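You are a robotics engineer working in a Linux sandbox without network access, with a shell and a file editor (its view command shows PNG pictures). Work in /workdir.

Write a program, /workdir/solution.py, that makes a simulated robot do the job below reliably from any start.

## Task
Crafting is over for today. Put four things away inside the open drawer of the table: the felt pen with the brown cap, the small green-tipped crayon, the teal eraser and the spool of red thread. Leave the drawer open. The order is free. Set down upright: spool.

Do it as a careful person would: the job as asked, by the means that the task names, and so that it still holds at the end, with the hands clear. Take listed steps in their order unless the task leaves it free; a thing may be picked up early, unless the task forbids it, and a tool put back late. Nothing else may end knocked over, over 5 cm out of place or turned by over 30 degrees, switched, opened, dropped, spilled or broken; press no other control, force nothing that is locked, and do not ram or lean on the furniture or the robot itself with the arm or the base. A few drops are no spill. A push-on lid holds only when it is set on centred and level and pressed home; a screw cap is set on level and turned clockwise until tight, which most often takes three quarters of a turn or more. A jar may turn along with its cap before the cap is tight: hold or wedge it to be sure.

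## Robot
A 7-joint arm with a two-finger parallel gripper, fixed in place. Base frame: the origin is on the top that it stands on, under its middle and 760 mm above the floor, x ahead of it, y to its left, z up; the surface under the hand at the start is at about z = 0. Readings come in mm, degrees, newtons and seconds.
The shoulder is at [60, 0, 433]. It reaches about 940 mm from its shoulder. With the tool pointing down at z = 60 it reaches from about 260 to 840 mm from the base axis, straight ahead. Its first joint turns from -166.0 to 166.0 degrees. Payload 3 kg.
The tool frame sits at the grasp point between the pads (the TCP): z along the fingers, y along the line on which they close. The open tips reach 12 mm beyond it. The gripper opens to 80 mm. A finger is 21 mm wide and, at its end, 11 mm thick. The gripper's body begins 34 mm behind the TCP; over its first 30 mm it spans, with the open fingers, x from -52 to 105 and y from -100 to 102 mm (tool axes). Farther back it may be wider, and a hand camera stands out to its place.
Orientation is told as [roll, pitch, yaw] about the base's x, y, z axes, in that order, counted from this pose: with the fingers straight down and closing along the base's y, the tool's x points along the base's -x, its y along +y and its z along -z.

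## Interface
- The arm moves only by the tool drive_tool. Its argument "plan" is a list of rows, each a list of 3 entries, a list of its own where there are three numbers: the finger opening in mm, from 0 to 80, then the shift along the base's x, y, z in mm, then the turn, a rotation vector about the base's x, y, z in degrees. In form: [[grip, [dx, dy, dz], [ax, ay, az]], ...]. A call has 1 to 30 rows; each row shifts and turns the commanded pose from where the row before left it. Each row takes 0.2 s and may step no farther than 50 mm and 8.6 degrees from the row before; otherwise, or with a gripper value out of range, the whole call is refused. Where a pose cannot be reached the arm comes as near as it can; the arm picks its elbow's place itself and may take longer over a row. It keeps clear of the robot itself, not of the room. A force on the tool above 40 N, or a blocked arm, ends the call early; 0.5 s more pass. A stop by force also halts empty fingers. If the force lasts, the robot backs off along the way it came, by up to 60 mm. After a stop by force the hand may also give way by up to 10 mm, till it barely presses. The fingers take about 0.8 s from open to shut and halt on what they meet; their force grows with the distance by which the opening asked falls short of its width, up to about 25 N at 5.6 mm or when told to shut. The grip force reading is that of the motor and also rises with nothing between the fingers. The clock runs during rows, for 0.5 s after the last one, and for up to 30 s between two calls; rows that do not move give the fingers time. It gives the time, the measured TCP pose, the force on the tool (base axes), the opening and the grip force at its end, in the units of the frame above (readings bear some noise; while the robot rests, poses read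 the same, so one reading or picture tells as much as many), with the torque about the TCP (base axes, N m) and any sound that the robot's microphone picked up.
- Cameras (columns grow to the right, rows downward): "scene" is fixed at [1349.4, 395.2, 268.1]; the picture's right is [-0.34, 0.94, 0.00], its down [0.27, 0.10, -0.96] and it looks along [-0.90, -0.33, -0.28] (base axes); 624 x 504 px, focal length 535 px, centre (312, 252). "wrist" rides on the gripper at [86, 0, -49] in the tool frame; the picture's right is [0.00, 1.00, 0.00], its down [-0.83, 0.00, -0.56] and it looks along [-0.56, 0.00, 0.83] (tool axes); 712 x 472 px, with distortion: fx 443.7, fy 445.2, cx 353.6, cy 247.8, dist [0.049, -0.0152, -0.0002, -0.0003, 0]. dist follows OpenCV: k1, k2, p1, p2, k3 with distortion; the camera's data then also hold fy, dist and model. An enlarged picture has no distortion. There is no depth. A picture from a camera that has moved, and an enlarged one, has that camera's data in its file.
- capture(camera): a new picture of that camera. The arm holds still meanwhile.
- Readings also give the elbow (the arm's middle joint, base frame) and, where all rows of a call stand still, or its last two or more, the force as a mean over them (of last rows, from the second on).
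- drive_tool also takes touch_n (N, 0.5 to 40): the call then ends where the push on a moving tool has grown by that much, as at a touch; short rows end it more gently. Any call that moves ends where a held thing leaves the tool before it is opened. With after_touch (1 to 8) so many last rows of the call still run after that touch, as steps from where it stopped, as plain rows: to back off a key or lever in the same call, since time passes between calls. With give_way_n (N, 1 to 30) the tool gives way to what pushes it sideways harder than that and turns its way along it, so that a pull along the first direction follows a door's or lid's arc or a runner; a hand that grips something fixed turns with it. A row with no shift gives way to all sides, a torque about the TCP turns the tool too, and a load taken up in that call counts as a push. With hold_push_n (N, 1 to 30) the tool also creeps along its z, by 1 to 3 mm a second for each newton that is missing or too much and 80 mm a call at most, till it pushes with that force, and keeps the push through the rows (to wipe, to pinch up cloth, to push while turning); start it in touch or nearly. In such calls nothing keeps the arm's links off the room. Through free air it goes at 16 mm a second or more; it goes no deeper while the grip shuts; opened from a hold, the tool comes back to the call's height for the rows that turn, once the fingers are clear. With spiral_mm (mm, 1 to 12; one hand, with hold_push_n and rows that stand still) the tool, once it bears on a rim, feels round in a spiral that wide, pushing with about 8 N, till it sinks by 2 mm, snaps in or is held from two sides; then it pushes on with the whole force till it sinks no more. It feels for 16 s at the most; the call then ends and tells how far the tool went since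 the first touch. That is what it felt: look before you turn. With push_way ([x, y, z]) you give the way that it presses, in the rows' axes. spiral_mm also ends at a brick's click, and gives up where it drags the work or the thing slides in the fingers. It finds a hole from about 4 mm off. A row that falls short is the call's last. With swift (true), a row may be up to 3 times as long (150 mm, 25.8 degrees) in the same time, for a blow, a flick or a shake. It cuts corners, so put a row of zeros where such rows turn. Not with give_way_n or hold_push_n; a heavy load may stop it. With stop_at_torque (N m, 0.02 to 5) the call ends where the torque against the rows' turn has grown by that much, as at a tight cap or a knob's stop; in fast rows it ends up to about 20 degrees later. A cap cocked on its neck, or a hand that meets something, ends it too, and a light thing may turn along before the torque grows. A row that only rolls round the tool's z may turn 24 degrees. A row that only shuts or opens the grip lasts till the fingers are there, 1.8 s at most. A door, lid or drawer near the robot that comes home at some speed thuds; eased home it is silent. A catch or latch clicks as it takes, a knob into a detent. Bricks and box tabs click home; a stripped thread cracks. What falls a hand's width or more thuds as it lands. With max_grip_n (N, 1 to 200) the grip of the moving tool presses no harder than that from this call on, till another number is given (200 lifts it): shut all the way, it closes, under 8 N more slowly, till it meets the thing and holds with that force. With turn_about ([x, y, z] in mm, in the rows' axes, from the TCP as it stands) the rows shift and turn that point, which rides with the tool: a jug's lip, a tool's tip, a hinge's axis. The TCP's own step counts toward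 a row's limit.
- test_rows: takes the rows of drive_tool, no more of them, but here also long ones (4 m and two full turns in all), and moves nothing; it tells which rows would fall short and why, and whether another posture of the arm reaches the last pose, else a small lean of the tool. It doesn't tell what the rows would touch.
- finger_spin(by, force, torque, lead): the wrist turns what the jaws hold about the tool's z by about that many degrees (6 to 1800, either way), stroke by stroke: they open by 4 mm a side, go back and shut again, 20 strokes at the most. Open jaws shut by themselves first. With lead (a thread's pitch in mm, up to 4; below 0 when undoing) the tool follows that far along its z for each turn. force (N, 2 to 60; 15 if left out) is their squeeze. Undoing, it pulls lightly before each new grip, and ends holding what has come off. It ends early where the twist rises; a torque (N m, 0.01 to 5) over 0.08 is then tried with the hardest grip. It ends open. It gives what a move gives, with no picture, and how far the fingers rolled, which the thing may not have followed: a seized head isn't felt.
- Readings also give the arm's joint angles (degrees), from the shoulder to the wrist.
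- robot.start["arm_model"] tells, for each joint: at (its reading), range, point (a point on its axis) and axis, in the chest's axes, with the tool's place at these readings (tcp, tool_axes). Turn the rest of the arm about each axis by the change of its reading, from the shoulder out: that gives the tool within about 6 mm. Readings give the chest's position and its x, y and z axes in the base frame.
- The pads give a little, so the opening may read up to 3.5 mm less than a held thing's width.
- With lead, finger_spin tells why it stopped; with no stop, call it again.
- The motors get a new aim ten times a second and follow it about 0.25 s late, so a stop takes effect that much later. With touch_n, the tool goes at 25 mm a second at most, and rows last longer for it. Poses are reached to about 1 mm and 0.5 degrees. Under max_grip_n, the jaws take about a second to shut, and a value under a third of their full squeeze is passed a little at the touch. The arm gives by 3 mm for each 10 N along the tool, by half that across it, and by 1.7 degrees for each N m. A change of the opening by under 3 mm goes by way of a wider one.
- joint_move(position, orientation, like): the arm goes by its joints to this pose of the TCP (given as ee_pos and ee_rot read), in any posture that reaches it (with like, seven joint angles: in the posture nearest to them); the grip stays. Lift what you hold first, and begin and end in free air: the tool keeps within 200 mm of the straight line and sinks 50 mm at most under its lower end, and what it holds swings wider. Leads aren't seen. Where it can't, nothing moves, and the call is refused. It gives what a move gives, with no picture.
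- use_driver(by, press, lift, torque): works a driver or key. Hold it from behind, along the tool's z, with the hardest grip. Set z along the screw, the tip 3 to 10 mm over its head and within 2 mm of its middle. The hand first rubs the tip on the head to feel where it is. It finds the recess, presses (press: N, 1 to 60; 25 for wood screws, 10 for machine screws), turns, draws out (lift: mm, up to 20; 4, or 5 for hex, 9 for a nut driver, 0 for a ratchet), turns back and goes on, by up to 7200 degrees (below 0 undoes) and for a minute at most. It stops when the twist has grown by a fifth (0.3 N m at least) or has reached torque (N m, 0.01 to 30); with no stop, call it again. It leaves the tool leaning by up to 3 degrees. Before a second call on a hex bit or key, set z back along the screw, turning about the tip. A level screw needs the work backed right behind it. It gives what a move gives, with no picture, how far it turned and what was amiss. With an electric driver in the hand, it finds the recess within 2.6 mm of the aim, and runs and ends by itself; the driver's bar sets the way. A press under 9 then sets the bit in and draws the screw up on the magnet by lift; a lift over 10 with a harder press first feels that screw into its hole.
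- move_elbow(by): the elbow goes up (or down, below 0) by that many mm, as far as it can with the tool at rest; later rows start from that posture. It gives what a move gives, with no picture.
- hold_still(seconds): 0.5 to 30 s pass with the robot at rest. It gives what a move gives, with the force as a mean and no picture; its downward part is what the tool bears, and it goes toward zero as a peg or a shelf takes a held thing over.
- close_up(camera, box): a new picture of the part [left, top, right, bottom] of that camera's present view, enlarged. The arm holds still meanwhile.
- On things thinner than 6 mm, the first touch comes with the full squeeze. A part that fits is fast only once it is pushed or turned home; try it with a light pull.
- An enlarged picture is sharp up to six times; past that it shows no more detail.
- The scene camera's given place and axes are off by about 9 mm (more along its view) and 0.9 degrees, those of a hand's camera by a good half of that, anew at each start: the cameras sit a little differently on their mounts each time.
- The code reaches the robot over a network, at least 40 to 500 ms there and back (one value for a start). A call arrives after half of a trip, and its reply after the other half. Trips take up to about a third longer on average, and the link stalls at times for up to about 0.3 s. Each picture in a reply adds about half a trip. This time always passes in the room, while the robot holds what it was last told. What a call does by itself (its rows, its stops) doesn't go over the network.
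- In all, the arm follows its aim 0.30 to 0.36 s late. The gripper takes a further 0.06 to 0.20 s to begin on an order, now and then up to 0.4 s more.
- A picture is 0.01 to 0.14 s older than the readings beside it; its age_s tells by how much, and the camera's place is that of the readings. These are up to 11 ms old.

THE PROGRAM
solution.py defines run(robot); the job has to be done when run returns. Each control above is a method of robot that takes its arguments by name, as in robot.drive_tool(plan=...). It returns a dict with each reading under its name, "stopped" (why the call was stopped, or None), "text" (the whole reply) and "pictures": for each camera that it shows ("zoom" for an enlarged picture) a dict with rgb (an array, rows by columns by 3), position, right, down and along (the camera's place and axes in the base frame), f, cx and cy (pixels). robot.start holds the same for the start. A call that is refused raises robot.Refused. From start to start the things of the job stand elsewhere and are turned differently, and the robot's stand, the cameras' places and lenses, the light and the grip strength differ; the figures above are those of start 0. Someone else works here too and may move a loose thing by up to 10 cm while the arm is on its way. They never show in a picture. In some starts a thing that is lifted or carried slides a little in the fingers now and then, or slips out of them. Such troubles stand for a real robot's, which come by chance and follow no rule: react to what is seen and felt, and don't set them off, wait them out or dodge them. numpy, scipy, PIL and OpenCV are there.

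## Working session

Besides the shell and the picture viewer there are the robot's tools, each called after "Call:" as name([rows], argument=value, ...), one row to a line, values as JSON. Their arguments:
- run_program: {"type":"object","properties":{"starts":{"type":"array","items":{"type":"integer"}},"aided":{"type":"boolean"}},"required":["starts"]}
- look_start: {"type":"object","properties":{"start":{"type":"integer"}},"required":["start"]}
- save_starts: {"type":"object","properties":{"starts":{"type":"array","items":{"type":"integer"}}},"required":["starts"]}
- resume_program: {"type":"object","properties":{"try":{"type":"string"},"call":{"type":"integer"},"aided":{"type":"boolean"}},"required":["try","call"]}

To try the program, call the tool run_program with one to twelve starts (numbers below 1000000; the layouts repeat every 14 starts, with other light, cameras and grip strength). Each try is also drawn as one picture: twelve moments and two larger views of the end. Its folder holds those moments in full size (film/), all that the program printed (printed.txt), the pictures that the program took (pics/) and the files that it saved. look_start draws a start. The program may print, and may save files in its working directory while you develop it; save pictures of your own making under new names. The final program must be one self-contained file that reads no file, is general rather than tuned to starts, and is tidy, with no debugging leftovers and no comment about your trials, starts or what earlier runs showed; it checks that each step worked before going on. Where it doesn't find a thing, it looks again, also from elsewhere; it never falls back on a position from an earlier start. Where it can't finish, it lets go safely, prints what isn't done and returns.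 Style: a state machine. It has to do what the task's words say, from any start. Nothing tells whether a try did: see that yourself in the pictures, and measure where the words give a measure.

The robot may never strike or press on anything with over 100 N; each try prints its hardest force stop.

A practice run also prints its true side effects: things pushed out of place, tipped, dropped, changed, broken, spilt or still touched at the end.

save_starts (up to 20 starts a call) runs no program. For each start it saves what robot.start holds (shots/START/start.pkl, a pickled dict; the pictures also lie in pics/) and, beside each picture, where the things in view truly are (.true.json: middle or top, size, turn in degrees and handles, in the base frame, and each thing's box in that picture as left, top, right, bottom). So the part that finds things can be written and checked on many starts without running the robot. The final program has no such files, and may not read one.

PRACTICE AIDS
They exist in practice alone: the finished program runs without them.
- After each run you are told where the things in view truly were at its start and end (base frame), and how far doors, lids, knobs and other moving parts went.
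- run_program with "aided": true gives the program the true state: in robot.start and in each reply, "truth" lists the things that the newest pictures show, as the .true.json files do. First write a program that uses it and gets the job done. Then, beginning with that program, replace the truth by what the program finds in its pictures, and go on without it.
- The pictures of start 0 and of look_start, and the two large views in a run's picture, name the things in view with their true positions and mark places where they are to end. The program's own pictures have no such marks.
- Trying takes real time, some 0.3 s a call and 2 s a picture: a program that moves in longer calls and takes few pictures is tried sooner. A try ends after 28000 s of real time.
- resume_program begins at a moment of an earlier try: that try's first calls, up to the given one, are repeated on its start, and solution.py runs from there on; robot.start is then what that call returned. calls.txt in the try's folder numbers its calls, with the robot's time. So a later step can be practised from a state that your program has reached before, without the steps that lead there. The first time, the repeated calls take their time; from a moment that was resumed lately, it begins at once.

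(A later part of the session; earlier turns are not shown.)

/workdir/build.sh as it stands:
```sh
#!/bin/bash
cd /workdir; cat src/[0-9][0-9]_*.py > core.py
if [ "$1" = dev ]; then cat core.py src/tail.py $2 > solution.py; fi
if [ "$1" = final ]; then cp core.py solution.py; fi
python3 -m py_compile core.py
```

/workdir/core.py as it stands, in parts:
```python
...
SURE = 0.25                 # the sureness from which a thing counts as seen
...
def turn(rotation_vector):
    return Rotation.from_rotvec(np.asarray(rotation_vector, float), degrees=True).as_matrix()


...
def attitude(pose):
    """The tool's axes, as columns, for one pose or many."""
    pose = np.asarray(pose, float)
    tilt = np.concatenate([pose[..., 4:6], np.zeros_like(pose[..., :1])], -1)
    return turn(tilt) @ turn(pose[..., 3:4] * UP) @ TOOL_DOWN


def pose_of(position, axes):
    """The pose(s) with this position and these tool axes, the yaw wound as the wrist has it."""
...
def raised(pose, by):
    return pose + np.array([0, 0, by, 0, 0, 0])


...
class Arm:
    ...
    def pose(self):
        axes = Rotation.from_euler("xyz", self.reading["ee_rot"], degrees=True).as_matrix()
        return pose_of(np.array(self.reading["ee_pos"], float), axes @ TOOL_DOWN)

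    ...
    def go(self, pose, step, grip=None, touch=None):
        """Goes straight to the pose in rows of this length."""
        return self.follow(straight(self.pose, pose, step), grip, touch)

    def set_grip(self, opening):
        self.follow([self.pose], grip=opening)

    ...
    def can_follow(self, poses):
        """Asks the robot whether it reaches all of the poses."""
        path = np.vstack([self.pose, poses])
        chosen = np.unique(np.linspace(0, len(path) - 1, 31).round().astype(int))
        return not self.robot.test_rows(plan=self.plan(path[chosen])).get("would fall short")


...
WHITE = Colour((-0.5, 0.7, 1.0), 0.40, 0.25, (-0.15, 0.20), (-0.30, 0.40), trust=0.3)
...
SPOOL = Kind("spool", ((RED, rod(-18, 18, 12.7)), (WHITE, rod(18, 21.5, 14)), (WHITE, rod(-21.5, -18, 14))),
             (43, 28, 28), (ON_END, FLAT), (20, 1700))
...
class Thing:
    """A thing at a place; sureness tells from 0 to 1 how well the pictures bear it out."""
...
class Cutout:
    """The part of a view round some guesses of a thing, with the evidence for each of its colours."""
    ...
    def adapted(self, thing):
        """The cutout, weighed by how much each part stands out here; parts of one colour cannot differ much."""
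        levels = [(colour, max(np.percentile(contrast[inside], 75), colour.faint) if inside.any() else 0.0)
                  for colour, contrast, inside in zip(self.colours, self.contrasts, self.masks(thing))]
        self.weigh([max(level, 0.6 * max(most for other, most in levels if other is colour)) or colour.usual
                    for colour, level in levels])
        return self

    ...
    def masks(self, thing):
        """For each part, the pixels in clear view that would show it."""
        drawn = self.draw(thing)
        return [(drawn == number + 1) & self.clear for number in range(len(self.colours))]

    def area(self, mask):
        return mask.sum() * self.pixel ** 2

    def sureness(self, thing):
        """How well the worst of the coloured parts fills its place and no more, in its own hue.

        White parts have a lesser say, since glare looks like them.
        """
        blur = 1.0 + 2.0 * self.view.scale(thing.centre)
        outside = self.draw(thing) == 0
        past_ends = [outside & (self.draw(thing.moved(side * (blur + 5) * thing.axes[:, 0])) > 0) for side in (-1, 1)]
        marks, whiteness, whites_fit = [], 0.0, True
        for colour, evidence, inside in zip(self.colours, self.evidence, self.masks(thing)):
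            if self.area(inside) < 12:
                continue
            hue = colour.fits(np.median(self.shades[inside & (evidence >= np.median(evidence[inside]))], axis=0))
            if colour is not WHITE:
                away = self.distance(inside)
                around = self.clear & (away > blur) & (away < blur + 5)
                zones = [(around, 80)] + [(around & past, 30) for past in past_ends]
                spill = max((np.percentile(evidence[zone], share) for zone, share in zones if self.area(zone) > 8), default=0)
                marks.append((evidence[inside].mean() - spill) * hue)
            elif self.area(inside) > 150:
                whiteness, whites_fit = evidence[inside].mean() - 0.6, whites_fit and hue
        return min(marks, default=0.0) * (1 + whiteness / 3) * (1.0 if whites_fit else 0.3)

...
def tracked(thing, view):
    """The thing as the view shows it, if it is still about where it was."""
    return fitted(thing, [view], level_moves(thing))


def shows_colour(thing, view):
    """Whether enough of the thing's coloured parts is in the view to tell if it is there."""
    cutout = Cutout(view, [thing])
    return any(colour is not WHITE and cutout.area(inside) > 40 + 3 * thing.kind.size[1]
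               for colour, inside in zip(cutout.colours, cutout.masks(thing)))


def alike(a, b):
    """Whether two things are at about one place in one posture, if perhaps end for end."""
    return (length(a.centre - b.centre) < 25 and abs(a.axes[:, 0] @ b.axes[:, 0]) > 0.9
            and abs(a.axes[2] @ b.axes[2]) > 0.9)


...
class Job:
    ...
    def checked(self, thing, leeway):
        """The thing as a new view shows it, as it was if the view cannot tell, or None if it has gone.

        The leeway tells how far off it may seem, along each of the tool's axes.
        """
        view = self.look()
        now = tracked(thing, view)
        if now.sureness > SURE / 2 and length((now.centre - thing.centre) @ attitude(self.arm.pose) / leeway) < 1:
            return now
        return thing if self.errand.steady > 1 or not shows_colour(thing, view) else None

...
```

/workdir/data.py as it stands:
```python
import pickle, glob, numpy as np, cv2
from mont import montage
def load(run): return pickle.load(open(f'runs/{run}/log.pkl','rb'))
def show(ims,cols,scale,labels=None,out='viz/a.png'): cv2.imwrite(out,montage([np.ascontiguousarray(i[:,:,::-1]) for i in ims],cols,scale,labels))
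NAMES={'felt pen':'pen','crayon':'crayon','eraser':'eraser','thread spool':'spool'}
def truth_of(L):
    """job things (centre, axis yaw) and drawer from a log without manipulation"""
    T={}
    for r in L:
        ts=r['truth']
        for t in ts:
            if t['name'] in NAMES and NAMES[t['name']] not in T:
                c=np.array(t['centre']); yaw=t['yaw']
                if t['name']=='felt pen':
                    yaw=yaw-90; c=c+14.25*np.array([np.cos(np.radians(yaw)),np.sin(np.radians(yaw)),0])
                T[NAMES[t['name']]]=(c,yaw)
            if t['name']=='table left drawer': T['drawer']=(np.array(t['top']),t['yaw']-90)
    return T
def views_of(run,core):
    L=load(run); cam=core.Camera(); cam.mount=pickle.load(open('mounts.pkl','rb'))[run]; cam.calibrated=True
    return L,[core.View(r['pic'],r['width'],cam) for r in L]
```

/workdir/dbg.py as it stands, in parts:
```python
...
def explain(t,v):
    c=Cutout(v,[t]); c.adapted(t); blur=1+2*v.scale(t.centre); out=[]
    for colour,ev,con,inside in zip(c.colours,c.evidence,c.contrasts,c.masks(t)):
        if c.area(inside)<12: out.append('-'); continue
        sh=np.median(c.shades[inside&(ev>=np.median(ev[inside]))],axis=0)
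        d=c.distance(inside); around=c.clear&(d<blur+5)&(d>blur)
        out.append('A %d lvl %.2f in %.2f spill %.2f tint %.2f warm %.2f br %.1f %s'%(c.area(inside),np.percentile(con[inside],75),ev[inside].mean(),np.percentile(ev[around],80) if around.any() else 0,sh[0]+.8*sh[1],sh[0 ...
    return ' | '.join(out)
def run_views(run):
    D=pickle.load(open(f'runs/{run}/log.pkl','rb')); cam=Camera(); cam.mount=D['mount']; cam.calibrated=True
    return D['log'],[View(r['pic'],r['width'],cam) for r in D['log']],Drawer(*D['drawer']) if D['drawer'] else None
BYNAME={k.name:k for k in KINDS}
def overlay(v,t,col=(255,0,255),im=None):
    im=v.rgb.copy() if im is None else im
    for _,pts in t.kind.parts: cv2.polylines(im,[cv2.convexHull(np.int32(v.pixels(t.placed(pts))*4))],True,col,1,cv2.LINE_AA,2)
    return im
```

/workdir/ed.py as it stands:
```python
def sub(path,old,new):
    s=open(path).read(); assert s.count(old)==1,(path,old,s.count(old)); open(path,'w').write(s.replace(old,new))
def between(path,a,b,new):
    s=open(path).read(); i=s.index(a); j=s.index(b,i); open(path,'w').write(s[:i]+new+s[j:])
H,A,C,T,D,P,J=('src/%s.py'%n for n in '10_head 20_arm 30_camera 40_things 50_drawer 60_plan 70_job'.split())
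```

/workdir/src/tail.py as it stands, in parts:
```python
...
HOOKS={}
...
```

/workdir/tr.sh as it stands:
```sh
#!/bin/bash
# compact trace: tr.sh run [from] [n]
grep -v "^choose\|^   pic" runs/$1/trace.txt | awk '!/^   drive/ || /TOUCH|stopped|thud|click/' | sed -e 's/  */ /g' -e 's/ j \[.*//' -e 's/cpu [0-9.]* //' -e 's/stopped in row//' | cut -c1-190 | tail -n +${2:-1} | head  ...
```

```bash
cd /workdir; for s in 10 12 2; do echo "== $s"; ./tr.sh 015_start$s | grep -v "inhand\|keys" | cut -c1-150 | grep -i -A3 "crayon" | head -50; done
```

```text
== 10
 crayon [([384, -112, 4], 0.68)] dbl []
 eraser [([500, -4, 7], 0.72)] dbl []
 spool [([428, -10, 22], 0.69), ([51, -585, 15], 0.31), ([-284, -607, 21], 0.57), ([-64, -582, 21], 0.52)] dbl []
locate -> APPROACH t 87.0 felt pen [ 325.3 -243.5 23.2] yaw 143 s 0.67 w 0.0
--
locate -> APPROACH t 158.8 crayon [ 384.3 -111.2 4.1] yaw 20 s 0.66 w 0.0
approach -> GRIP t 174.3 crayon [ 384.9 -111.3 4.1] yaw 21 s 0.69 w 25.8
 grasp [ 384.9 -111.3 13.2 20.7 0. -0. ] spot [652.6 270.4 -99.8 80.2 0. -0. ] [149.6 48.1 -99.8]
 drive 9 2 [383.8, -110.4, 12.0] w 25.9 F [0.1, 0.0, 0.8]  8: TOUCH 
grip -> LOCATE t 181.1 crayon [ 384.9 -111.3 4.1] yaw 21 s 0.69 w 26.1
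locate -> APPROACH t 188.3 crayon [ 464.8 -103. 4.1] yaw 21 s 0.62 w 0.1
approach -> CHOOSE t 188.3 crayon [ 464.8 -103. 4.1] yaw 21 s 0.62 w 0.1
locate -> APPROACH t 196.0 eraser [500.8 -4.6 6.2] yaw -157 s 0.74 w 0.1
approach -> GRIP t 207.2 eraser [500.6 -4.3 6.2] yaw -158 s 0.74 w 40.1
 grasp [500.6 -4.3 13.2 22.5 0. -0. ] spot [714.8 202.5 -99.8 -79.7 0. -0. ] [ 81.4 -13.7 -99.8]
--
locate -> APPROACH t 336.1 crayon [ 464.4 -103. 4.1] yaw 20 s 0.67 w 0.2
approach -> GRIP t 343.5 crayon [ 465.1 -102.7 4.1] yaw 20 s 0.66 w 25.9
 grasp [ 465.1 -102.7 13.2 20.5 0. -0. ] spot [645.7 270.4 -99.8 90.3 0. -0. ] [149.6 55. -99.8]
 drive 9 2 [466.5, -103.3, 12.0] w 25.9 F [0.8, 0.4, -0.4]  9: TOUCH 
grip -> CARRY t 351.9 crayon [ 465.1 -102.7 4.1] yaw 20 s 0.66 w 6.7
carry -> SET_DOWN t 359.1 crayon [ 465.1 -102.7 4.1] yaw 20 s 0.66 w 6.7
 drive 21 2 [645.3, 269.7, -98.4] w 6.7 F [1.7, 0.0, 0.5]  15: TOUCH 
set_down -> LET_GO t 370.2 crayon [ 465.1 -102.7 4.1] yaw 20 s 0.66 w 6.7
let_go -> INSPECT t 373.2 crayon [ 645.3 269.4 -108.6] yaw 90 s 0.66 w 19.0
inspect -> CHOOSE t 384.3 crayon [ 646.3 268.1 -108.6] yaw 90 s 0.73 w 0.0
locate -> CHOOSE t 391.6 spool [749.4 212.9 -91.5] yaw 0 up s 0.71 w 0.0
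finish -> DONE t 397.3 spool [749.4 212.9 -91.5] yaw 0 up s 0.71 w 80.2
== 12
 crayon [([681, 98, 5], 0.51)] dbl []
 eraser [([505, 12, 6], 0.7), ([-58, -546, 6], 0.45)] dbl []
 spool [([496, -101, 23], 0.65), ([-283, -606, 21], 0.55), ([-64, -582, 21], 0.49)] dbl []
locate -> APPROACH t 88.1 felt pen [ 324.8 -244.2 23. ] yaw 142 s 0.64 w 0.0
--
locate -> APPROACH t 163.6 crayon [681.1 98.3 4.1] yaw -173 s 0.62 w 0.3
approach -> GRIP t 175.6 crayon [682.8 98.9 4.1] yaw -173 s 0.30 w 25.8
 grasp [682.8 98.9 13.2 7.4 0. -0. ] spot [653.2 270.8 -99.8 80.2 0. -0. ] [150.5 48.1 -99.8]
 drive 12 2 [683.7, 100.1, 12.2] w 25.8 F [-0.2, 0.3, 0.3]  10: TOUCH 
grip -> LOCATE t 183.0 crayon [682.8 98.9 4.1] yaw -173 s 0.30 w 25.8
locate -> APPROACH t 194.2 crayon [613.1 29.6 4.1] yaw -172 s 0.62 w 0.1
approach -> GRIP t 211.4 crayon [613.9 29.6 4.1] yaw -172 s 0.47 w 26.0
 grasp [613.9 29.6 13.2 8.2 0. -0. ] spot [653.2 270.8 -99.8 80.2 0. -0. ] [150.5 48.1 -99.8]
 drive 11 2 [615.2, 29.2, 12.1] w 26.0 F [-0.2, -0.1, 1.1]  9: TOUCH 
grip -> CARRY t 220.3 crayon [613.9 29.6 4.1] yaw -172 s 0.47 w 6.5
carry -> SET_DOWN t 227.9 crayon [613.9 29.6 4.1] yaw -172 s 0.47 w 6.5
 drive 22 2 [652.0, 271.0, -99.8] w 6.5 F [-0.1, 0.4, 0.6]  17: TOUCH 
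set_down -> LET_GO t 239.6 crayon [613.9 29.6 4.1] yaw -172 s 0.47 w 6.5
let_go -> INSPECT t 243.5 crayon [ 651.8 269.7 -108.5] yaw -100 s 0.47 w 18.3
inspect -> CHOOSE t 255.3 crayon [ 652.9 267.4 -108.5] yaw -101 s 0.76 w 0.0
locate -> APPROACH t 263.5 eraser [505.6 12.5 6.2] yaw 128 s 0.71 w 0.0
approach -> GRIP t 276.3 eraser [505.2 13.1 6.2] yaw 128 s 0.73 w 39.9
 grasp [505.2 13.1 13.2 128.2 0. -0. ] spot [729. 209.3 -99.8 -69.8 0. -0. ] [ 88.7 -27.5 -99.8]
== 2
 crayon [([301, -412, 5], 0.7)] dbl []
 eraser [([332, -301, 7], 0.75)] dbl []
 spool [([375, -364, 22], 0.73), ([311, -719, 21], 0.25)] dbl []
locate -> APPROACH t 93.0 felt pen [ 22.5 -365.2 22.5] yaw 98 s 0.65 w 0.1
--
locate -> APPROACH t 172.3 crayon [ 301.6 -413.3 4.1] yaw -56 s 0.65 w 0.0
approach -> CHOOSE t 172.3 crayon [ 301.6 -413.3 4.1] yaw -56 s 0.65 w 0.0
locate -> APPROACH t 180.5 eraser [ 331.8 -301. 6.2] yaw 179 s 0.77 w 0.0
approach -> GRIP t 197.3 eraser [ 332.3 -300.6 6.2] yaw 179 s 0.80 w 39.8
 grasp [ 332.3 -300.6 13.2 -1.2 0. -0. ] spot [ 619. -320.9 -99.8 -114.7 0. -0. ] [ 88.7 -13.8 -99.8]
--
locate -> APPROACH t 332.8 crayon [ 301.1 -413.3 4.1] yaw -56 s 0.58 w 0.1
approach -> GRIP t 342.4 crayon [ 301.9 -413.6 4.1] yaw -56 s 0.65 w 26.2
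 grasp [ 301.9 -413.6 13.2 -55.8 0. -0. ] spot [ 658.1 -359.7 -99.8 -114.7 0. -0. ] [ 88.7 -68.8 -99.8]
 drive 12 2 [302.6, -413.0, 12.1] w 26.2 F [1.2, -0.8, 0.9]  9: TOUCH 
grip -> LOCATE t 349.8 crayon [ 301.9 -413.6 4.1] yaw -56 s 0.65 w 26.2
locate -> APPROACH t 358.6 crayon [ 301.4 -413. 4.1] yaw -56 s 0.67 w 0.0
approach -> GRIP t 369.3 crayon [ 300.7 -412.9 4.1] yaw -56 s 0.67 w 26.1
 grasp [ 300.7 -412.9 13.2 123.8 0. -0. ] spot [ 658.1 -359.7 -99.8 -114.7 0. -0. ] [ 88.7 -68.8 -99.8]
 drive 12 2 [300.9, -413.9, 12.2] w 26.1 F [1.5, 0.4, 0.1]  9: TOUCH 
grip -> CARRY t 378.7 crayon [ 300.7 -412.9 4.1] yaw -56 s 0.67 w 7.0
 elbow [-20 48 -21 109 35 28 27] [-24 47 -17 110 29 27 31]
carry -> SET_DOWN t 393.6 crayon [ 300.7 -412.9 4.1] yaw -56 s 0.67 w 7.0
 drive 19 2 [658.9, -359.8, -98.9] w 7.0 F [1.2, -0.4, 0.9]  13: TOUCH 
set_down -> LET_GO t 404.9 crayon [ 300.7 -412.9 4.1] yaw -56 s 0.67 w 7.0
let_go -> INSPECT t 408.4 crayon [ 658.6 -360.4 -108.8] yaw 65 s 0.67 w 18.8
inspect -> CHOOSE t 420.6 crayon [ 660.2 -359.5 -108.8] yaw 66 s 0.62 w 0.0
locate -> CHOOSE t 426.9 spool [ 603.2 -219.4 -91.5] yaw 0 up s 0.74 w 0.0
finish -> DONE t 433.7 spool [ 603.2 -219.4 -91.5] yaw 0 up s 0.74 w 79.6
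```

View /workdir/runs/015_start10/film.png

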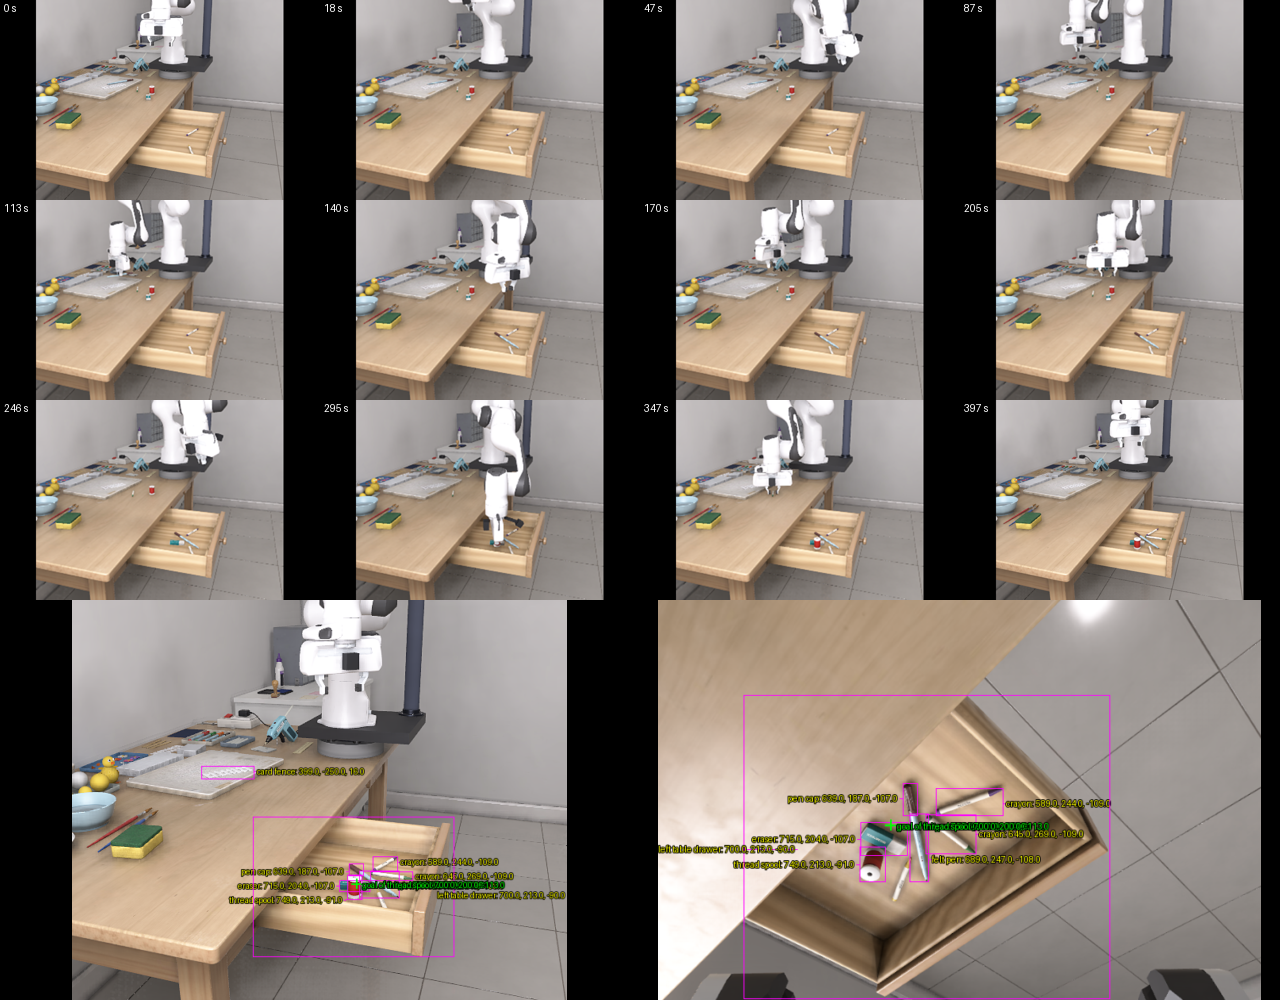

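```bash
cd /workdir && for s in 3 4 5; do echo "== $s"; ./tr.sh 015_start$s | grep "^locate\|^grip\|^approach\|^carry\|left the" | cut -c1-130; done; python3 - <<'E'
from dbg import *
import glob
ims=[]
for run in sorted(glob.glob('runs/015_*')):
    run=run[5:]
    log,views,dr=run_views(run)
    for i,(r,v) in enumerate(zip(log,views)):
        if r['tag']=='grip':
            t=Thing(BYNAME[r['kind']],*r['thing']); now=tracked(t,v)
            d=(now.centre-t.centre)@attitude(r['pose'])
            if now.sureness<0.3 or abs(d[1])>2.5: 
                print(run,i,r['kind'],'s %.2f'%now.sureness,d,shows_colour(t,v),explain(now,v))
                if run in('015_start2','015_start3') : ims.append(overlay(v,now,(0,255,0),overlay(v,t)))
import cv2
cv2.imwrite('viz/a.png',np.vstack([np.hstack(ims[:2]),np.hstack((ims[2:4]+ims[:2])[:2])])[...,::-1])
E
```

```text
== 3
locate -> APPROACH t 89.6 felt pen [ 21.7 -367.3 22.3] yaw 97 s 0.52 w 0.1
approach -> GRIP t 111.2 felt pen [ 22.8 -367.1 22.3] yaw 98 s 0.52 w 28.1
grip -> LOCATE t 118.7 felt pen [ 22.8 -367.1 22.3] yaw 98 s 0.52 w 28.1
locate -> APPROACH t 130.2 felt pen [ 21.5 -367. 22.8] yaw 97 s 0.52 w 0.3
approach -> GRIP t 147.5 felt pen [ 21.8 -367.5 22.8] yaw 98 s 0.50 w 27.9
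grip -> CARRY t 157.2 felt pen [ 21.8 -367.5 22.8] yaw 98 s 0.50 w 7.9
carry -> SET_DOWN t 168.9 felt pen [ 21.8 -367.5 22.8] yaw 98 s 0.50 w 7.9
locate -> APPROACH t 208.2 crayon [ 447.1 -508.7 4.1] yaw 32 s 0.58 w 0.0
approach -> GRIP t 222.6 crayon [ 446.8 -508.3 4.1] yaw 31 s 0.65 w 25.9
grip -> CARRY t 231.9 crayon [ 446.8 -508.3 4.1] yaw 31 s 0.65 w 6.6
carry -> SET_DOWN t 242.0 crayon [ 446.8 -508.3 4.1] yaw 31 s 0.65 w 6.6
locate -> APPROACH t 278.0 eraser [ 305.3 -307.5 6.2] yaw 86 s 0.69 w 0.1
approach -> GRIP t 290.2 eraser [ 304.5 -305.7 6.2] yaw 88 s 0.68 w 40.1
grip -> CARRY t 299.6 eraser [ 304.5 -305.7 6.2] yaw 88 s 0.68 w 20.7
carry -> SET_DOWN t 313.2 eraser [ 304.5 -305.7 6.2] yaw 88 s 0.68 w 21.1
locate -> APPROACH t 350.4 spool [ 196.6 -256.6 21.5] yaw 0 up s 0.72 w 0.3
approach -> GRIP t 359.4 spool [ 195.8 -255.1 21.5] yaw 0 up s 0.82 w 45.9
grip -> CARRY t 365.5 spool [ 195.8 -255.1 21.5] yaw 0 up s 0.82 w 26.5
carry -> SET_DOWN t 373.4 spool [ 195.8 -255.1 21.5] yaw 0 up s 0.82 w 26.5
locate -> CHOOSE t 414.6 spool [ 610.2 -224.7 -91.5] yaw 0 up s 0.69 w 0.1
== 4
locate -> APPROACH t 115.3 felt pen [366.5 21.8 21.7] yaw -172 s 0.72 w 0.1
approach -> GRIP t 133.8 felt pen [366.2 22.2 21.7] yaw -172 s 0.75 w 27.8
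grip -> CARRY t 142.8 felt pen [366.2 22.2 21.7] yaw -172 s 0.75 w 7.6
carry -> SET_DOWN t 153.0 felt pen [366.2 22.2 21.7] yaw -172 s 0.75 w 7.6
locate -> APPROACH t 190.1 crayon [341.4 470.5 4.1] yaw -80 s 0.68 w 0.0
approach -> GRIP t 202.9 crayon [340.8 470.9 4.1] yaw -80 s 0.59 w 26.1
grip -> CARRY t 212.2 crayon [340.8 470.9 4.1] yaw -80 s 0.59 w 6.7
carry -> SET_DOWN t 222.9 crayon [340.8 470.9 4.1] yaw -80 s 0.59 w 6.7
locate -> APPROACH t 261.6 eraser [504.7 577.6 6.2] yaw -61 s 0.70 w 0.0
approach -> GRIP t 272.9 eraser [504.5 578.6 6.2] yaw -60 s 0.81 w 39.7
grip -> LOCATE t 280.4 eraser [504.5 578.6 6.2] yaw -60 s 0.81 w 39.7
locate -> APPROACH t 287.2 eraser [420.7 524. 6.2] yaw -60 s 0.69 w 0.2
approach -> GRIP t 298.0 eraser [420.7 524.6 6.2] yaw -60 s 0.68 w 40.0
grip -> CARRY t 306.8 eraser [420.7 524.6 6.2] yaw -60 s 0.68 w 20.9
carry -> SET_DOWN t 313.2 eraser [420.7 524.6 6.2] yaw -60 s 0.68 w 20.9
locate -> APPROACH t 350.2 spool [341.4 245.4 21.5] yaw 0 up s 0.75 w 0.0
approach -> GRIP t 359.4 spool [341.9 247.2 21.5] yaw 0 up s 0.75 w 46.0
grip -> CARRY t 365.8 spool [341.9 247.2 21.5] yaw 0 up s 0.75 w 26.5
 drive 12 None [372.4, 394.7, 88.9] w 0.0 F [-0.6, -0.4, 0.5]  12: the held thing left the tool 
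carry -> LOCATE t 371.0 spool [371.9 394.5 21.6] yaw 7 up s 0.75 w 0.0
locate -> APPROACH t 379.4 spool [365.1 329.5 21.5] yaw 0 up s 0.76 w 0.0
approach -> GRIP t 386.8 spool [365.1 330. 21.5] yaw 0 up s 0.76 w 46.0
grip -> CARRY t 392.7 spool [365.1 330. 21.5] yaw 0 up s 0.76 w 27.0
carry -> SET_DOWN t 402.9 spool [365.1 330. 21.5] yaw 0 up s 0.76 w 27.0
locate -> CHOOSE t 439.9 spool [314.9 621.7 -91.5] yaw 0 up s 0.69 w 0.0
== 5
locate -> APPROACH t 101.0 felt pen [365.4 21.7 23. ] yaw -172 s 0.57 w 0.0
approach -> GRIP t 122.4 felt pen [365.9 21.7 23. ] yaw -172 s 0.65 w 27.8
grip -> CARRY t 132.4 felt pen [365.9 21.7 23. ] yaw -172 s 0.65 w 7.9
carry -> SET_DOWN t 143.1 felt pen [365.9 21.7 23. ] yaw -172 s 0.65 w 7.9
locate -> APPROACH t 182.1 crayon [370.2 245.6 4.1] yaw 34 s 0.65 w 0.0
approach -> GRIP t 199.4 crayon [369.3 245.1 4.1] yaw 33 s 0.60 w 26.0
grip -> CARRY t 209.1 crayon [369.3 245.1 4.1] yaw 33 s 0.60 w 6.8
carry -> SET_DOWN t 218.7 crayon [369.3 245.1 4.1] yaw 33 s 0.60 w 6.8
locate -> APPROACH t 259.4 eraser [439.2 433.1 6.2] yaw 104 s 0.69 w 0.2
approach -> GRIP t 270.0 eraser [439.7 437. 6.2] yaw 103 s 0.70 w 39.7
grip -> CARRY t 280.1 eraser [439.7 437. 6.2] yaw 103 s 0.70 w 21.1
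carry -> SET_DOWN t 289.8 eraser [439.7 437. 6.2] yaw 103 s 0.70 w 21.1
locate -> CHOOSE t 333.0 spool [ 190.4 -638.9 53. ] yaw 0 up s 0.66 w 0.1
locate -> APPROACH t 358.3 spool [446.2 566.6 21.5] yaw 0 up s 0.73 w 0.1
approach -> GRIP t 367.0 spool [446.4 567.6 21.5] yaw 0 up s 0.71 w 45.8
grip -> CARRY t 373.3 spool [446.4 567.6 21.5] yaw 0 up s 0.71 w 27.0
carry -> SET_DOWN t 383.6 spool [446.4 567.6 21.5] yaw 0 up s 0.71 w 26.4
locate -> CHOOSE t 420.2 spool [226.9 586.4 -91.5] yaw 0 up s 0.64 w 0.0
015_start0 16 felt pen s 0.27 [ 0.25 -0.62 -0.  ] True A 1041 lvl 0.26 in 0.82 spill 0.14 tint 0.28 warm 0.28 br 4.2 ok | A 441 lvl 0.19 in 0.81 spill 0.54 tint -0.05 warm -0.19 br 4.8 ok
015_start10 24 crayon s 0.00 [-16.26   9.35   0.05] True - | A 164 lvl 0.54 in 0.94 spill 0.89 tint 0.02 warm 0.02 br 5.6 ok | A 116 lvl 0.01 in 0.03 spill 0.07 tint 0.04 warm 0.15 br 5.3 HUE
015_start10 30 eraser s 0.00 [14.   -2.52  0.04] False A 145 lvl 0.15 in 0.90 spill 0.87 tint 0.02 warm 0.04 br 5.3 HUE | A 856 lvl 0.67 in 0.52 spill 1.00 tint 0.04 warm 0.12 br 5.0 ok
015_start12 24 crayon s 0.00 [-20.    -2.66  -0.03] True A 134 lvl 0.05 in 0.16 spill 0.35 tint -0.01 warm -0.02 br 5.5 HUE | A 124 lvl 0.24 in 0.96 spill 0.97 tint -0.01 warm -0.03 br 5.5 ok | -
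015_start12 29 crayon s 0.88 [-0.76 -2.87  0.  ] True A 153 lvl 0.57 in 0.87 spill 0.04 tint -0.52 warm -0.05 br 4.2 ok | A 244 lvl 0.47 in 0.75 spill 1.00 tint 0.01 warm -0.04 br 5.5 ok | -
015_start2 44 crayon s 0.89 [-0.24  6.5  -0.01] True - | A 370 lvl 0.98 in 0.85 spill 0.51 tint 0.02 warm 0.08 br 5.2 ok | A 102 lvl 0.75 in 0.85 spill 0.03 tint -0.74 warm 0.01 br 4.1 ok
015_start3 16 felt pen s 0.07 [-0.  1. -0.] True A 1038 lvl 0.22 in 0.73 spill 0.19 tint 0.30 warm 0.28 br 4.0 ok | A 465 lvl 0.21 in 0.78 spill 0.71 tint -0.05 warm -0.23 br 4.7 ok
015_start4 35 eraser s 0.00 [-25.96  12.2   -0.05] True - | A 566 lvl 0.57 in 0.87 spill 0.55 tint -0.01 warm 0.42 br 5.2 HUE
```

View /workdir/viz/a.png

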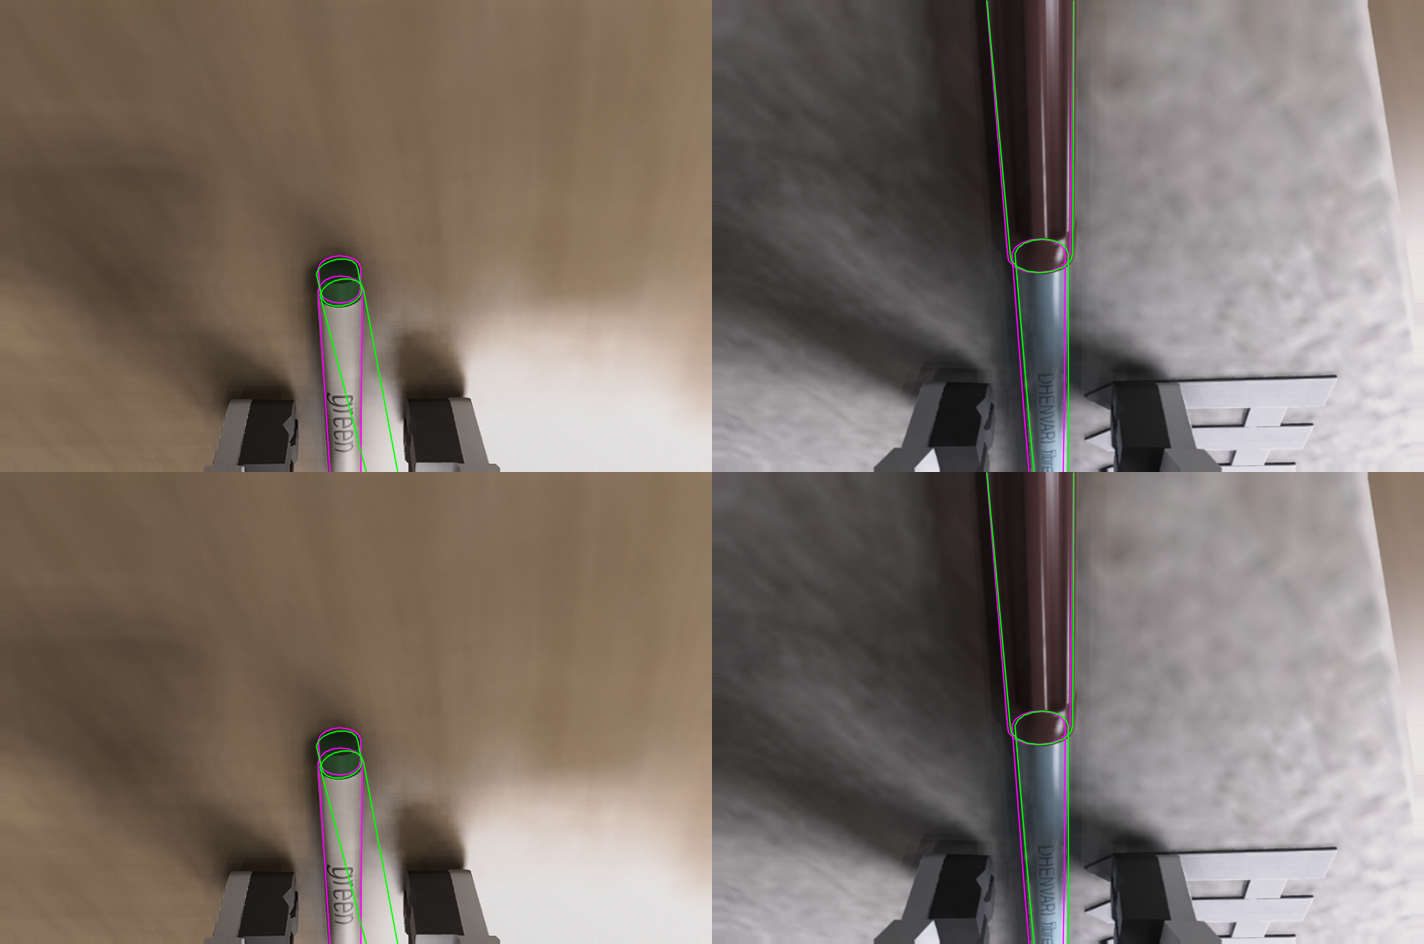

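```bash
cd /workdir && python3 - <<'E'
from ed import *
sub(T,'''    def sureness(self, thing):
        """How well the worst of the coloured parts fills its place and no more, in its own hue.
''','''    def sureness(self, thing, judge=min):
        """How well the worst (or best) of the coloured parts fills its place and no more, in its own hue.
''')
sub(T,'return min(marks, default=0.0)','return judge(marks, default=0.0)')
between(T,'def shows_colour','def alike','''def gone(thing, view):
    """Whether the view takes in enough of the places of the thing's coloured parts, and shows none of them there."""
    cutout = Cutout(view, [thing]).adapted(thing)
    return cutout.sureness(thing, judge=max) < SURE and any(
        colour is not WHITE and cutout.area(inside) > 40 + 3 * thing.kind.size[1]
        for colour, inside in zip(cutout.colours, cutout.masks(thing)))


''')
sub(J,'return thing if self.errand.steady > 1 or not shows_colour(thing, view) else None','return None if gone(thing, view) and self.errand.steady < 2 else thing')
E
./build.sh; python3 - <<'E'
from dbg import *
import glob
for run in sorted(glob.glob('runs/01[45]_*')):
    run=run[5:]
    log,views,dr=run_views(run)
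    out=[]
    for i,(r,v) in enumerate(zip(log,views)):
        if r['tag'] in('grip','approach'):
            t=Thing(BYNAME[r['kind']],*r['thing'])
            s=Cutout(v,[t]).adapted(t).sureness(t,max)
            out.append('%s%s:%.2f%s'%(r['tag'][0],r['kind'][0].upper(),s,'GONE' if gone(t,v) else ''))
    print(run,*out)
E
cat > hook_table.py <<'E'

# ---- practice hook: only the spool; it is laid over on the table once
_done=[]
def _only(job):
    job.errands=[e for e in job.errands if e.kind is SPOOL]
def _topple(job):
    if _done or job.errand.kind is not SPOOL: return
    _done.append(1); arm=job.arm
    rng=np.random.default_rng(int(arm.pose[0]*1000)%9999)
    arm.go(raised(arm.pose,25),10)
    p=arm.pose; sg=rng.choice([-1,1])
    ax=attitude(p)[:,1]
    q=pose_of(p[:3],turn(ax*(44 if sg>0 else -44))@attitude(p))
    if not arm.can_follow([q]): q=pose_of(p[:3],turn(ax*(-44 if sg>0 else 44))@attitude(p))
    arm.go(raised(q,25),10); arm.go(raised(q,-5),10,touch=3); arm.set_grip(60); arm.go(raised(arm.pose,60),10); arm.set_grip(0)
HOOKS['pre_choose']=_only
HOOKS['pre_carry']=_topple
E
./build.sh dev hook_table.py
```

```text
014_start10 aF:0.70 gF:0.73 aC:0.46 gC:0.85 aE:0.73 gE:0.00 aE:0.74 gE:0.00 aE:0.74 gE:0.00 aE:0.74 gE:0.00 aE:0.74 gE:0.00 aE:0.74 gE:0.00 aE:0.74 gE:0.00 aE:0.74 gE:0.00 aE:0.74 gE:0.00 aE:0.74 gE:0.00 aS:0.76 gS:0.78
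014_start11 aF:0.75 gF:0.75 aE:0.71 gE:0.56 aE:0.61 gE:0.62 aS:-0.00GONE aS:0.81 gS:0.81 aC:0.80 gC:0.87 aC:0.63 gC:0.50 aC:0.60 gC:0.49
014_start12 aF:0.68 gF:0.70 aC:0.69 aC:0.72 aC:0.71 aC:0.72 aC:0.72 aC:0.75 aC:0.71 aC:0.73 aC:0.71 aC:0.73 aE:-0.04GONE aE:0.70 gE:0.58 aS:0.70 gS:0.75
014_start13 aF:0.72 gF:0.69 aC:0.46 gC:0.53 aC:0.74 gC:0.85 aE:0.81 gE:0.69 aS:0.76 gS:0.76
014_start7 aF:0.74 gF:0.76 aC:0.83 gC:0.86 aE:0.75 gE:0.61 aS:0.75 gS:-0.00GONE aS:0.77 gS:0.75
014_start8 aF:0.65 gF:0.68 aC:0.70 gC:0.78 aE:0.79 gE:0.66 aS:0.73 gS:0.74 aS:0.66 gS:0.00 aS:0.64 gS:0.00 aS:0.63 gS:0.00 aS:0.64 gS:0.00 aS:0.64 gS:0.00 aS:0.65 gS:0.00 aS:0.63 gS:0.00 aS:0.65 gS:0.00 aS:0.63 gS:0.00
015_start0 aF:0.67 gF:0.66 aC:0.81 gC:0.76 aE:0.81 gE:0.69 aS:0.75 gS:0.75
015_start1 aF:0.67 gF:0.74 aC:0.78 gC:0.74 aE:0.79 gE:0.71 aS:0.74 gS:0.76
015_start10 aF:0.73 gF:0.74 aC:0.70 gC:-0.00GONE aE:0.74 gE:0.00 aS:0.78 gS:0.77 aC:0.69 gC:0.87
015_start12 aF:0.70 gF:0.72 aC:0.72 gC:-0.00GONE aC:0.79 gC:0.85 aE:0.73 gE:0.55 aS:0.71 gS:0.75
015_start2 aF:0.71 gF:0.65 aE:0.79 gE:0.57 aS:0.72 gS:0.74 aC:0.69 gC:0.81 aC:0.85 gC:0.90
015_start3 aF:0.55 gF:0.55 aF:0.64 gF:0.55 aC:0.75 gC:0.73 aE:0.67 gE:0.62 aS:0.73 gS:0.78
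015_start4 aF:0.75 gF:0.73 aC:0.89 gC:0.85 aE:0.80 gE:-0.00GONE aE:0.68 gE:0.66 aS:0.72 gS:0.76 aS:0.76 gS:0.76
015_start5 aF:0.66 gF:0.68 aC:0.83 gC:0.94 aE:0.70 gE:0.54 aS:0.71 gS:0.74
015_start6 aF:0.73 gF:0.73 aC:0.69 gC:0.80 aE:0.73 gE:0.57 aS:0.71 gS:0.80
015_start8 aF:0.67 gF:0.68 aC:0.68 gC:0.79 aE:0.77 gE:0.65 aS:0.73 gS:0.73
015_start9 aF:0.74 gF:0.76 aC:0.83 gC:0.78 aE:0.69 gE:0.71 aS:0.75 gS:0.77
```

Call:
run_program(starts=[0,8,3,5,9], aided=true)

```text
start 0: the program ran to its end; ended at 253 s after 137 calls; force stops 0; side effects: none; picture: runs/016_start0/film.png
truly, at the start (base frame, mm): felt pen middle [287.0, -252.0, 21.0], turned -127.0 degrees; table left drawer top [650.0, 200.0, -113.0], turned 180.0 degrees; crayon middle [613.0, 51.0, 4.0], turned -107.0 degrees; eraser middle [464.0, -14.0, 6.0], turned -117.0 degrees; thread spool middle [521.0, 40.0, 22.0], turned 30.0 degrees; card fence middle [349.0, -250.0, 16.0], turned 144.0 degrees; pen cap middle [224.0, -204.0, 22.0], turned -127.0 degrees
truly, at the end (base frame, mm): felt pen middle [287.0, -252.0, 21.0], turned -127.0 degrees; table left drawer top [650.0, 200.0, -113.0], turned 180.0 degrees; crayon middle [613.0, 51.0, 4.0], turned -107.0 degrees; eraser middle [464.0, -14.0, 6.0], turned -117.0 degrees; thread spool middle [635.0, 243.0, -91.0], turned -31.0 degrees; crayon middle [539.0, 244.0, -109.0], turned 157.0 degrees; left table drawer middle [650.0, 213.0, -90.0], slid to 310.0 (shut 0.0, open 310.0)
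truly, parts that move: glue gun trigger turns from 0 (shut) to 24 (open) degrees: -0 at the start, -0 to -0 on the way, -0 at the end; wire stand turns from 0 (shut) to 125 (open) degrees: -0 at the start, -0 to -0 on the way, -0 at the end; left table drawer slides from 0 (shut) to 310 (open) mm: 310 at the start, 310 to 310 on the way, 310 at the end
The spool slipped out of the fingers.
All four things are in the drawer.
sur SP:loc app gri car SP:loc app gri SP:loc app gri car set let SP:ok SP:loc fin

start 8: the program ran to its end; ended at 366 s after 225 calls; force stops 0; side effects: thread spool tipped; picture: runs/016_start8/film.png
truly, at the start (base frame, mm): felt pen middle [337.0, -251.0, 21.0], turned -127.0 degrees; table left drawer top [700.0, 200.0, -113.0], turned 180.0 degrees; crayon middle [653.0, -79.0, 4.0], turned -62.0 degrees; eraser middle [781.0, 7.0, 6.0], turned 164.0 degrees; thread spool middle [690.0, 78.0, 22.0], turned 43.0 degrees; crayon middle [588.0, 245.0, -109.0], turned 157.0 degrees; left table drawer middle [700.0, 213.0, -90.0], slid to 310.0 (shut 0.0, open 310.0)
truly, at the end (base frame, mm): felt pen middle [337.0, -251.0, 21.0], turned -127.0 degrees; table left drawer top [700.0, 200.0, -113.0], turned 180.0 degrees; crayon middle [653.0, -79.0, 4.0], turned -62.0 degrees; eraser middle [781.0, 7.0, 6.0], turned 164.0 degrees; thread spool middle [714.0, 63.0, 14.0], turned 91.0 degrees; card fence middle [400.0, -250.0, 16.0], turned 144.0 degrees; pen cap middle [274.0, -204.0, 22.0], turned -127.0 degrees; bamboo board middle [384.0, -311.0, 8.0], turned 173.0 degrees
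truly, parts that move: left table drawer slides from 0 (shut) to 310 (open) mm: 310 at the start, 310 to 310 on the way, 310 at the end; glue gun trigger turns from 0 (shut) to 24 (open) degrees: -0 at the start, -0 to -0 on the way, -0 at the end; wire stand turns from 0 (shut) to 125 (open) degrees: -0 at the start, -0 to -0 on the way, -0 at the end
The spool slipped out of the fingers.
Not put away: spool
sur SP:loc app gri car SP:loc app gri SP:loc app gri SP:loc app gri SP:loc app gri SP:loc app gri SP:loc app gri SP:loc app gri SP:loc app gri car set let SP:loc app gri SP:loc app fin

start 3: the program ran to its end; ended at 302 s after 153 calls; force stops 0; side effects: thread spool tipped; picture: runs/016_start3/film.png
truly, at the start (base frame, mm): felt pen middle [25.0, -380.0, 21.0], turned -172.0 degrees; table left drawer top [601.0, -318.0, -113.0], turned 135.0 degrees; crayon middle [447.0, -508.0, 4.0], turned 31.0 degrees; eraser middle [305.0, -307.0, 6.0], turned 86.0 degrees; thread spool middle [196.0, -255.0, 22.0], turned 35.0 degrees; card fence middle [70.0, -424.0, 16.0], turned 99.0 degrees; pen cap middle [14.0, -303.0, 22.0], turned -172.0 degrees; bamboo board middle [16.0, -456.0, 8.0], turned 128.0 degrees
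truly, at the end (base frame, mm): 
truly, parts that move: left table drawer slides from 0 (shut) to 310 (open) mm: 310 at the start, 310 to 310 on the way, 310 at the end; right table drawer slides from 0 (shut) to 310 (open) mm: 0 at the start, 0 to 0 on the way, 0 at the end; wire stand turns from 0 (shut) to 125 (open) degrees: -0 at the start, -0 to -0 on the way, -0 at the end
The spool slipped out of the fingers.
All four things are in the drawer.
sur SP:loc app gri SP:loc app gri car SP:loc app gri SP:loc app gri car set let SP:ok SP:loc fin

start 5: the program ran to its end; ended at 433 s after 227 calls; force stops 0; side effects: none; picture: runs/016_start5/film.png
truly, at the start (base frame, mm): felt pen middle [380.0, 25.0, 21.0], turned -82.0 degrees; table left drawer top [318.0, 601.0, -113.0], turned -135.0 degrees; crayon middle [371.0, 246.0, 4.0], turned 33.0 degrees; eraser middle [441.0, 433.0, 6.0], turned 104.0 degrees; thread spool middle [445.0, 567.0, 22.0], turned -172.0 degrees; card fence middle [424.0, 70.0, 16.0], turned -171.0 degrees; bamboo board middle [456.0, 16.0, 8.0], turned -142.0 degrees; pen cap middle [303.0, 14.0, 22.0], turned -82.0 degrees; foam crumb middle [667.0, -33.0, 3.0], turned -70.0 degrees; long foam slab middle [590.0, -138.0, 11.0], turned -141.0 degrees; foam egg middle [754.0, 45.0, 27.0], turned 155.0 degrees; craft chick middle [719.0, -32.0, 38.0], turned -149.0 degrees; art brush middle [740.0, 327.0, 5.0], turned -134.0 degrees; art brush middle [728.0, 357.0, 5.0], turned -131.0 degrees; foam ball middle [793.0, 93.0, 20.0], turned -135.0 degrees
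truly, at the end (base frame, mm): felt pen middle [380.0, 25.0, 21.0], turned -82.0 degrees; table left drawer top [318.0, 601.0, -113.0], turned -135.0 degrees; crayon middle [371.0, 246.0, 4.0], turned 33.0 degrees; eraser middle [441.0, 433.0, 6.0], turned 104.0 degrees; thread spool middle [507.0, 466.0, 22.0], turned 52.0 degrees; card fence middle [424.0, 70.0, 16.0], turned -171.0 degrees; pen cap middle [303.0, 14.0, 22.0], turned -82.0 degrees; bamboo board middle [456.0, 16.0, 8.0], turned -142.0 degrees; art brush middle [728.0, 357.0, 5.0], turned -131.0 degrees
truly, parts that move: glue gun trigger turns from 0 (shut) to 24 (open) degrees: -0 at the start, -0 to -0 on the way, -0 at the end; left table drawer slides from 0 (shut) to 310 (open) mm: 310 at the start, 310 to 310 on the way, 310 at the end
The spool slipped out of the fingers.
Not put away: spool
sur SP:loc app gri SP:loc app gri car SP:loc app gri SP:loc app gri SP:loc app gri SP:loc app gri SP:loc app gri SP:loc app gri car set let SP:loc app gri SP:loc app gri car set let SP:loc app fin ['thread spool slid [ 1. -1. -4.] tilt 91']

start 9: the program ran to its end; ended at 340 s after 163 calls; force stops 0; side effects: thread spool tipped; picture: runs/016_start9/film.png
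truly, at the start (base frame, mm): felt pen middle [451.0, 96.0, 21.0], turned -82.0 degrees; table left drawer top [389.0, 672.0, -113.0], turned -135.0 degrees; crayon middle [496.0, 554.0, 4.0], turned -62.0 degrees; eraser middle [404.0, 531.0, 6.0], turned -73.0 degrees; thread spool middle [398.0, 312.0, 22.0], turned -38.0 degrees
truly, at the end (base frame, mm): 
truly, parts that move: glue gun trigger turns from 0 (shut) to 24 (open) degrees: -0 at the start, -0 to -0 on the way, -0 at the end; socket switch turns from -11 (shut) to 11 (open) degrees: -11 at the start, -11 to -11 on the way, -11 at the end; left table drawer slides from 0 (shut) to 310 (open) mm: 310 at the start, 310 to 310 on the way, 310 at the end
The spool slipped out of the fingers.
The spool slipped out of the fingers.
All four things are in the drawer.
sur SP:loc app gri car SP:loc app gri car set SP:loc app gri SP:loc app gri car set let SP:ok SP:loc fin ['thread spool slid [ 0. -1.  6.] tilt 13']
```

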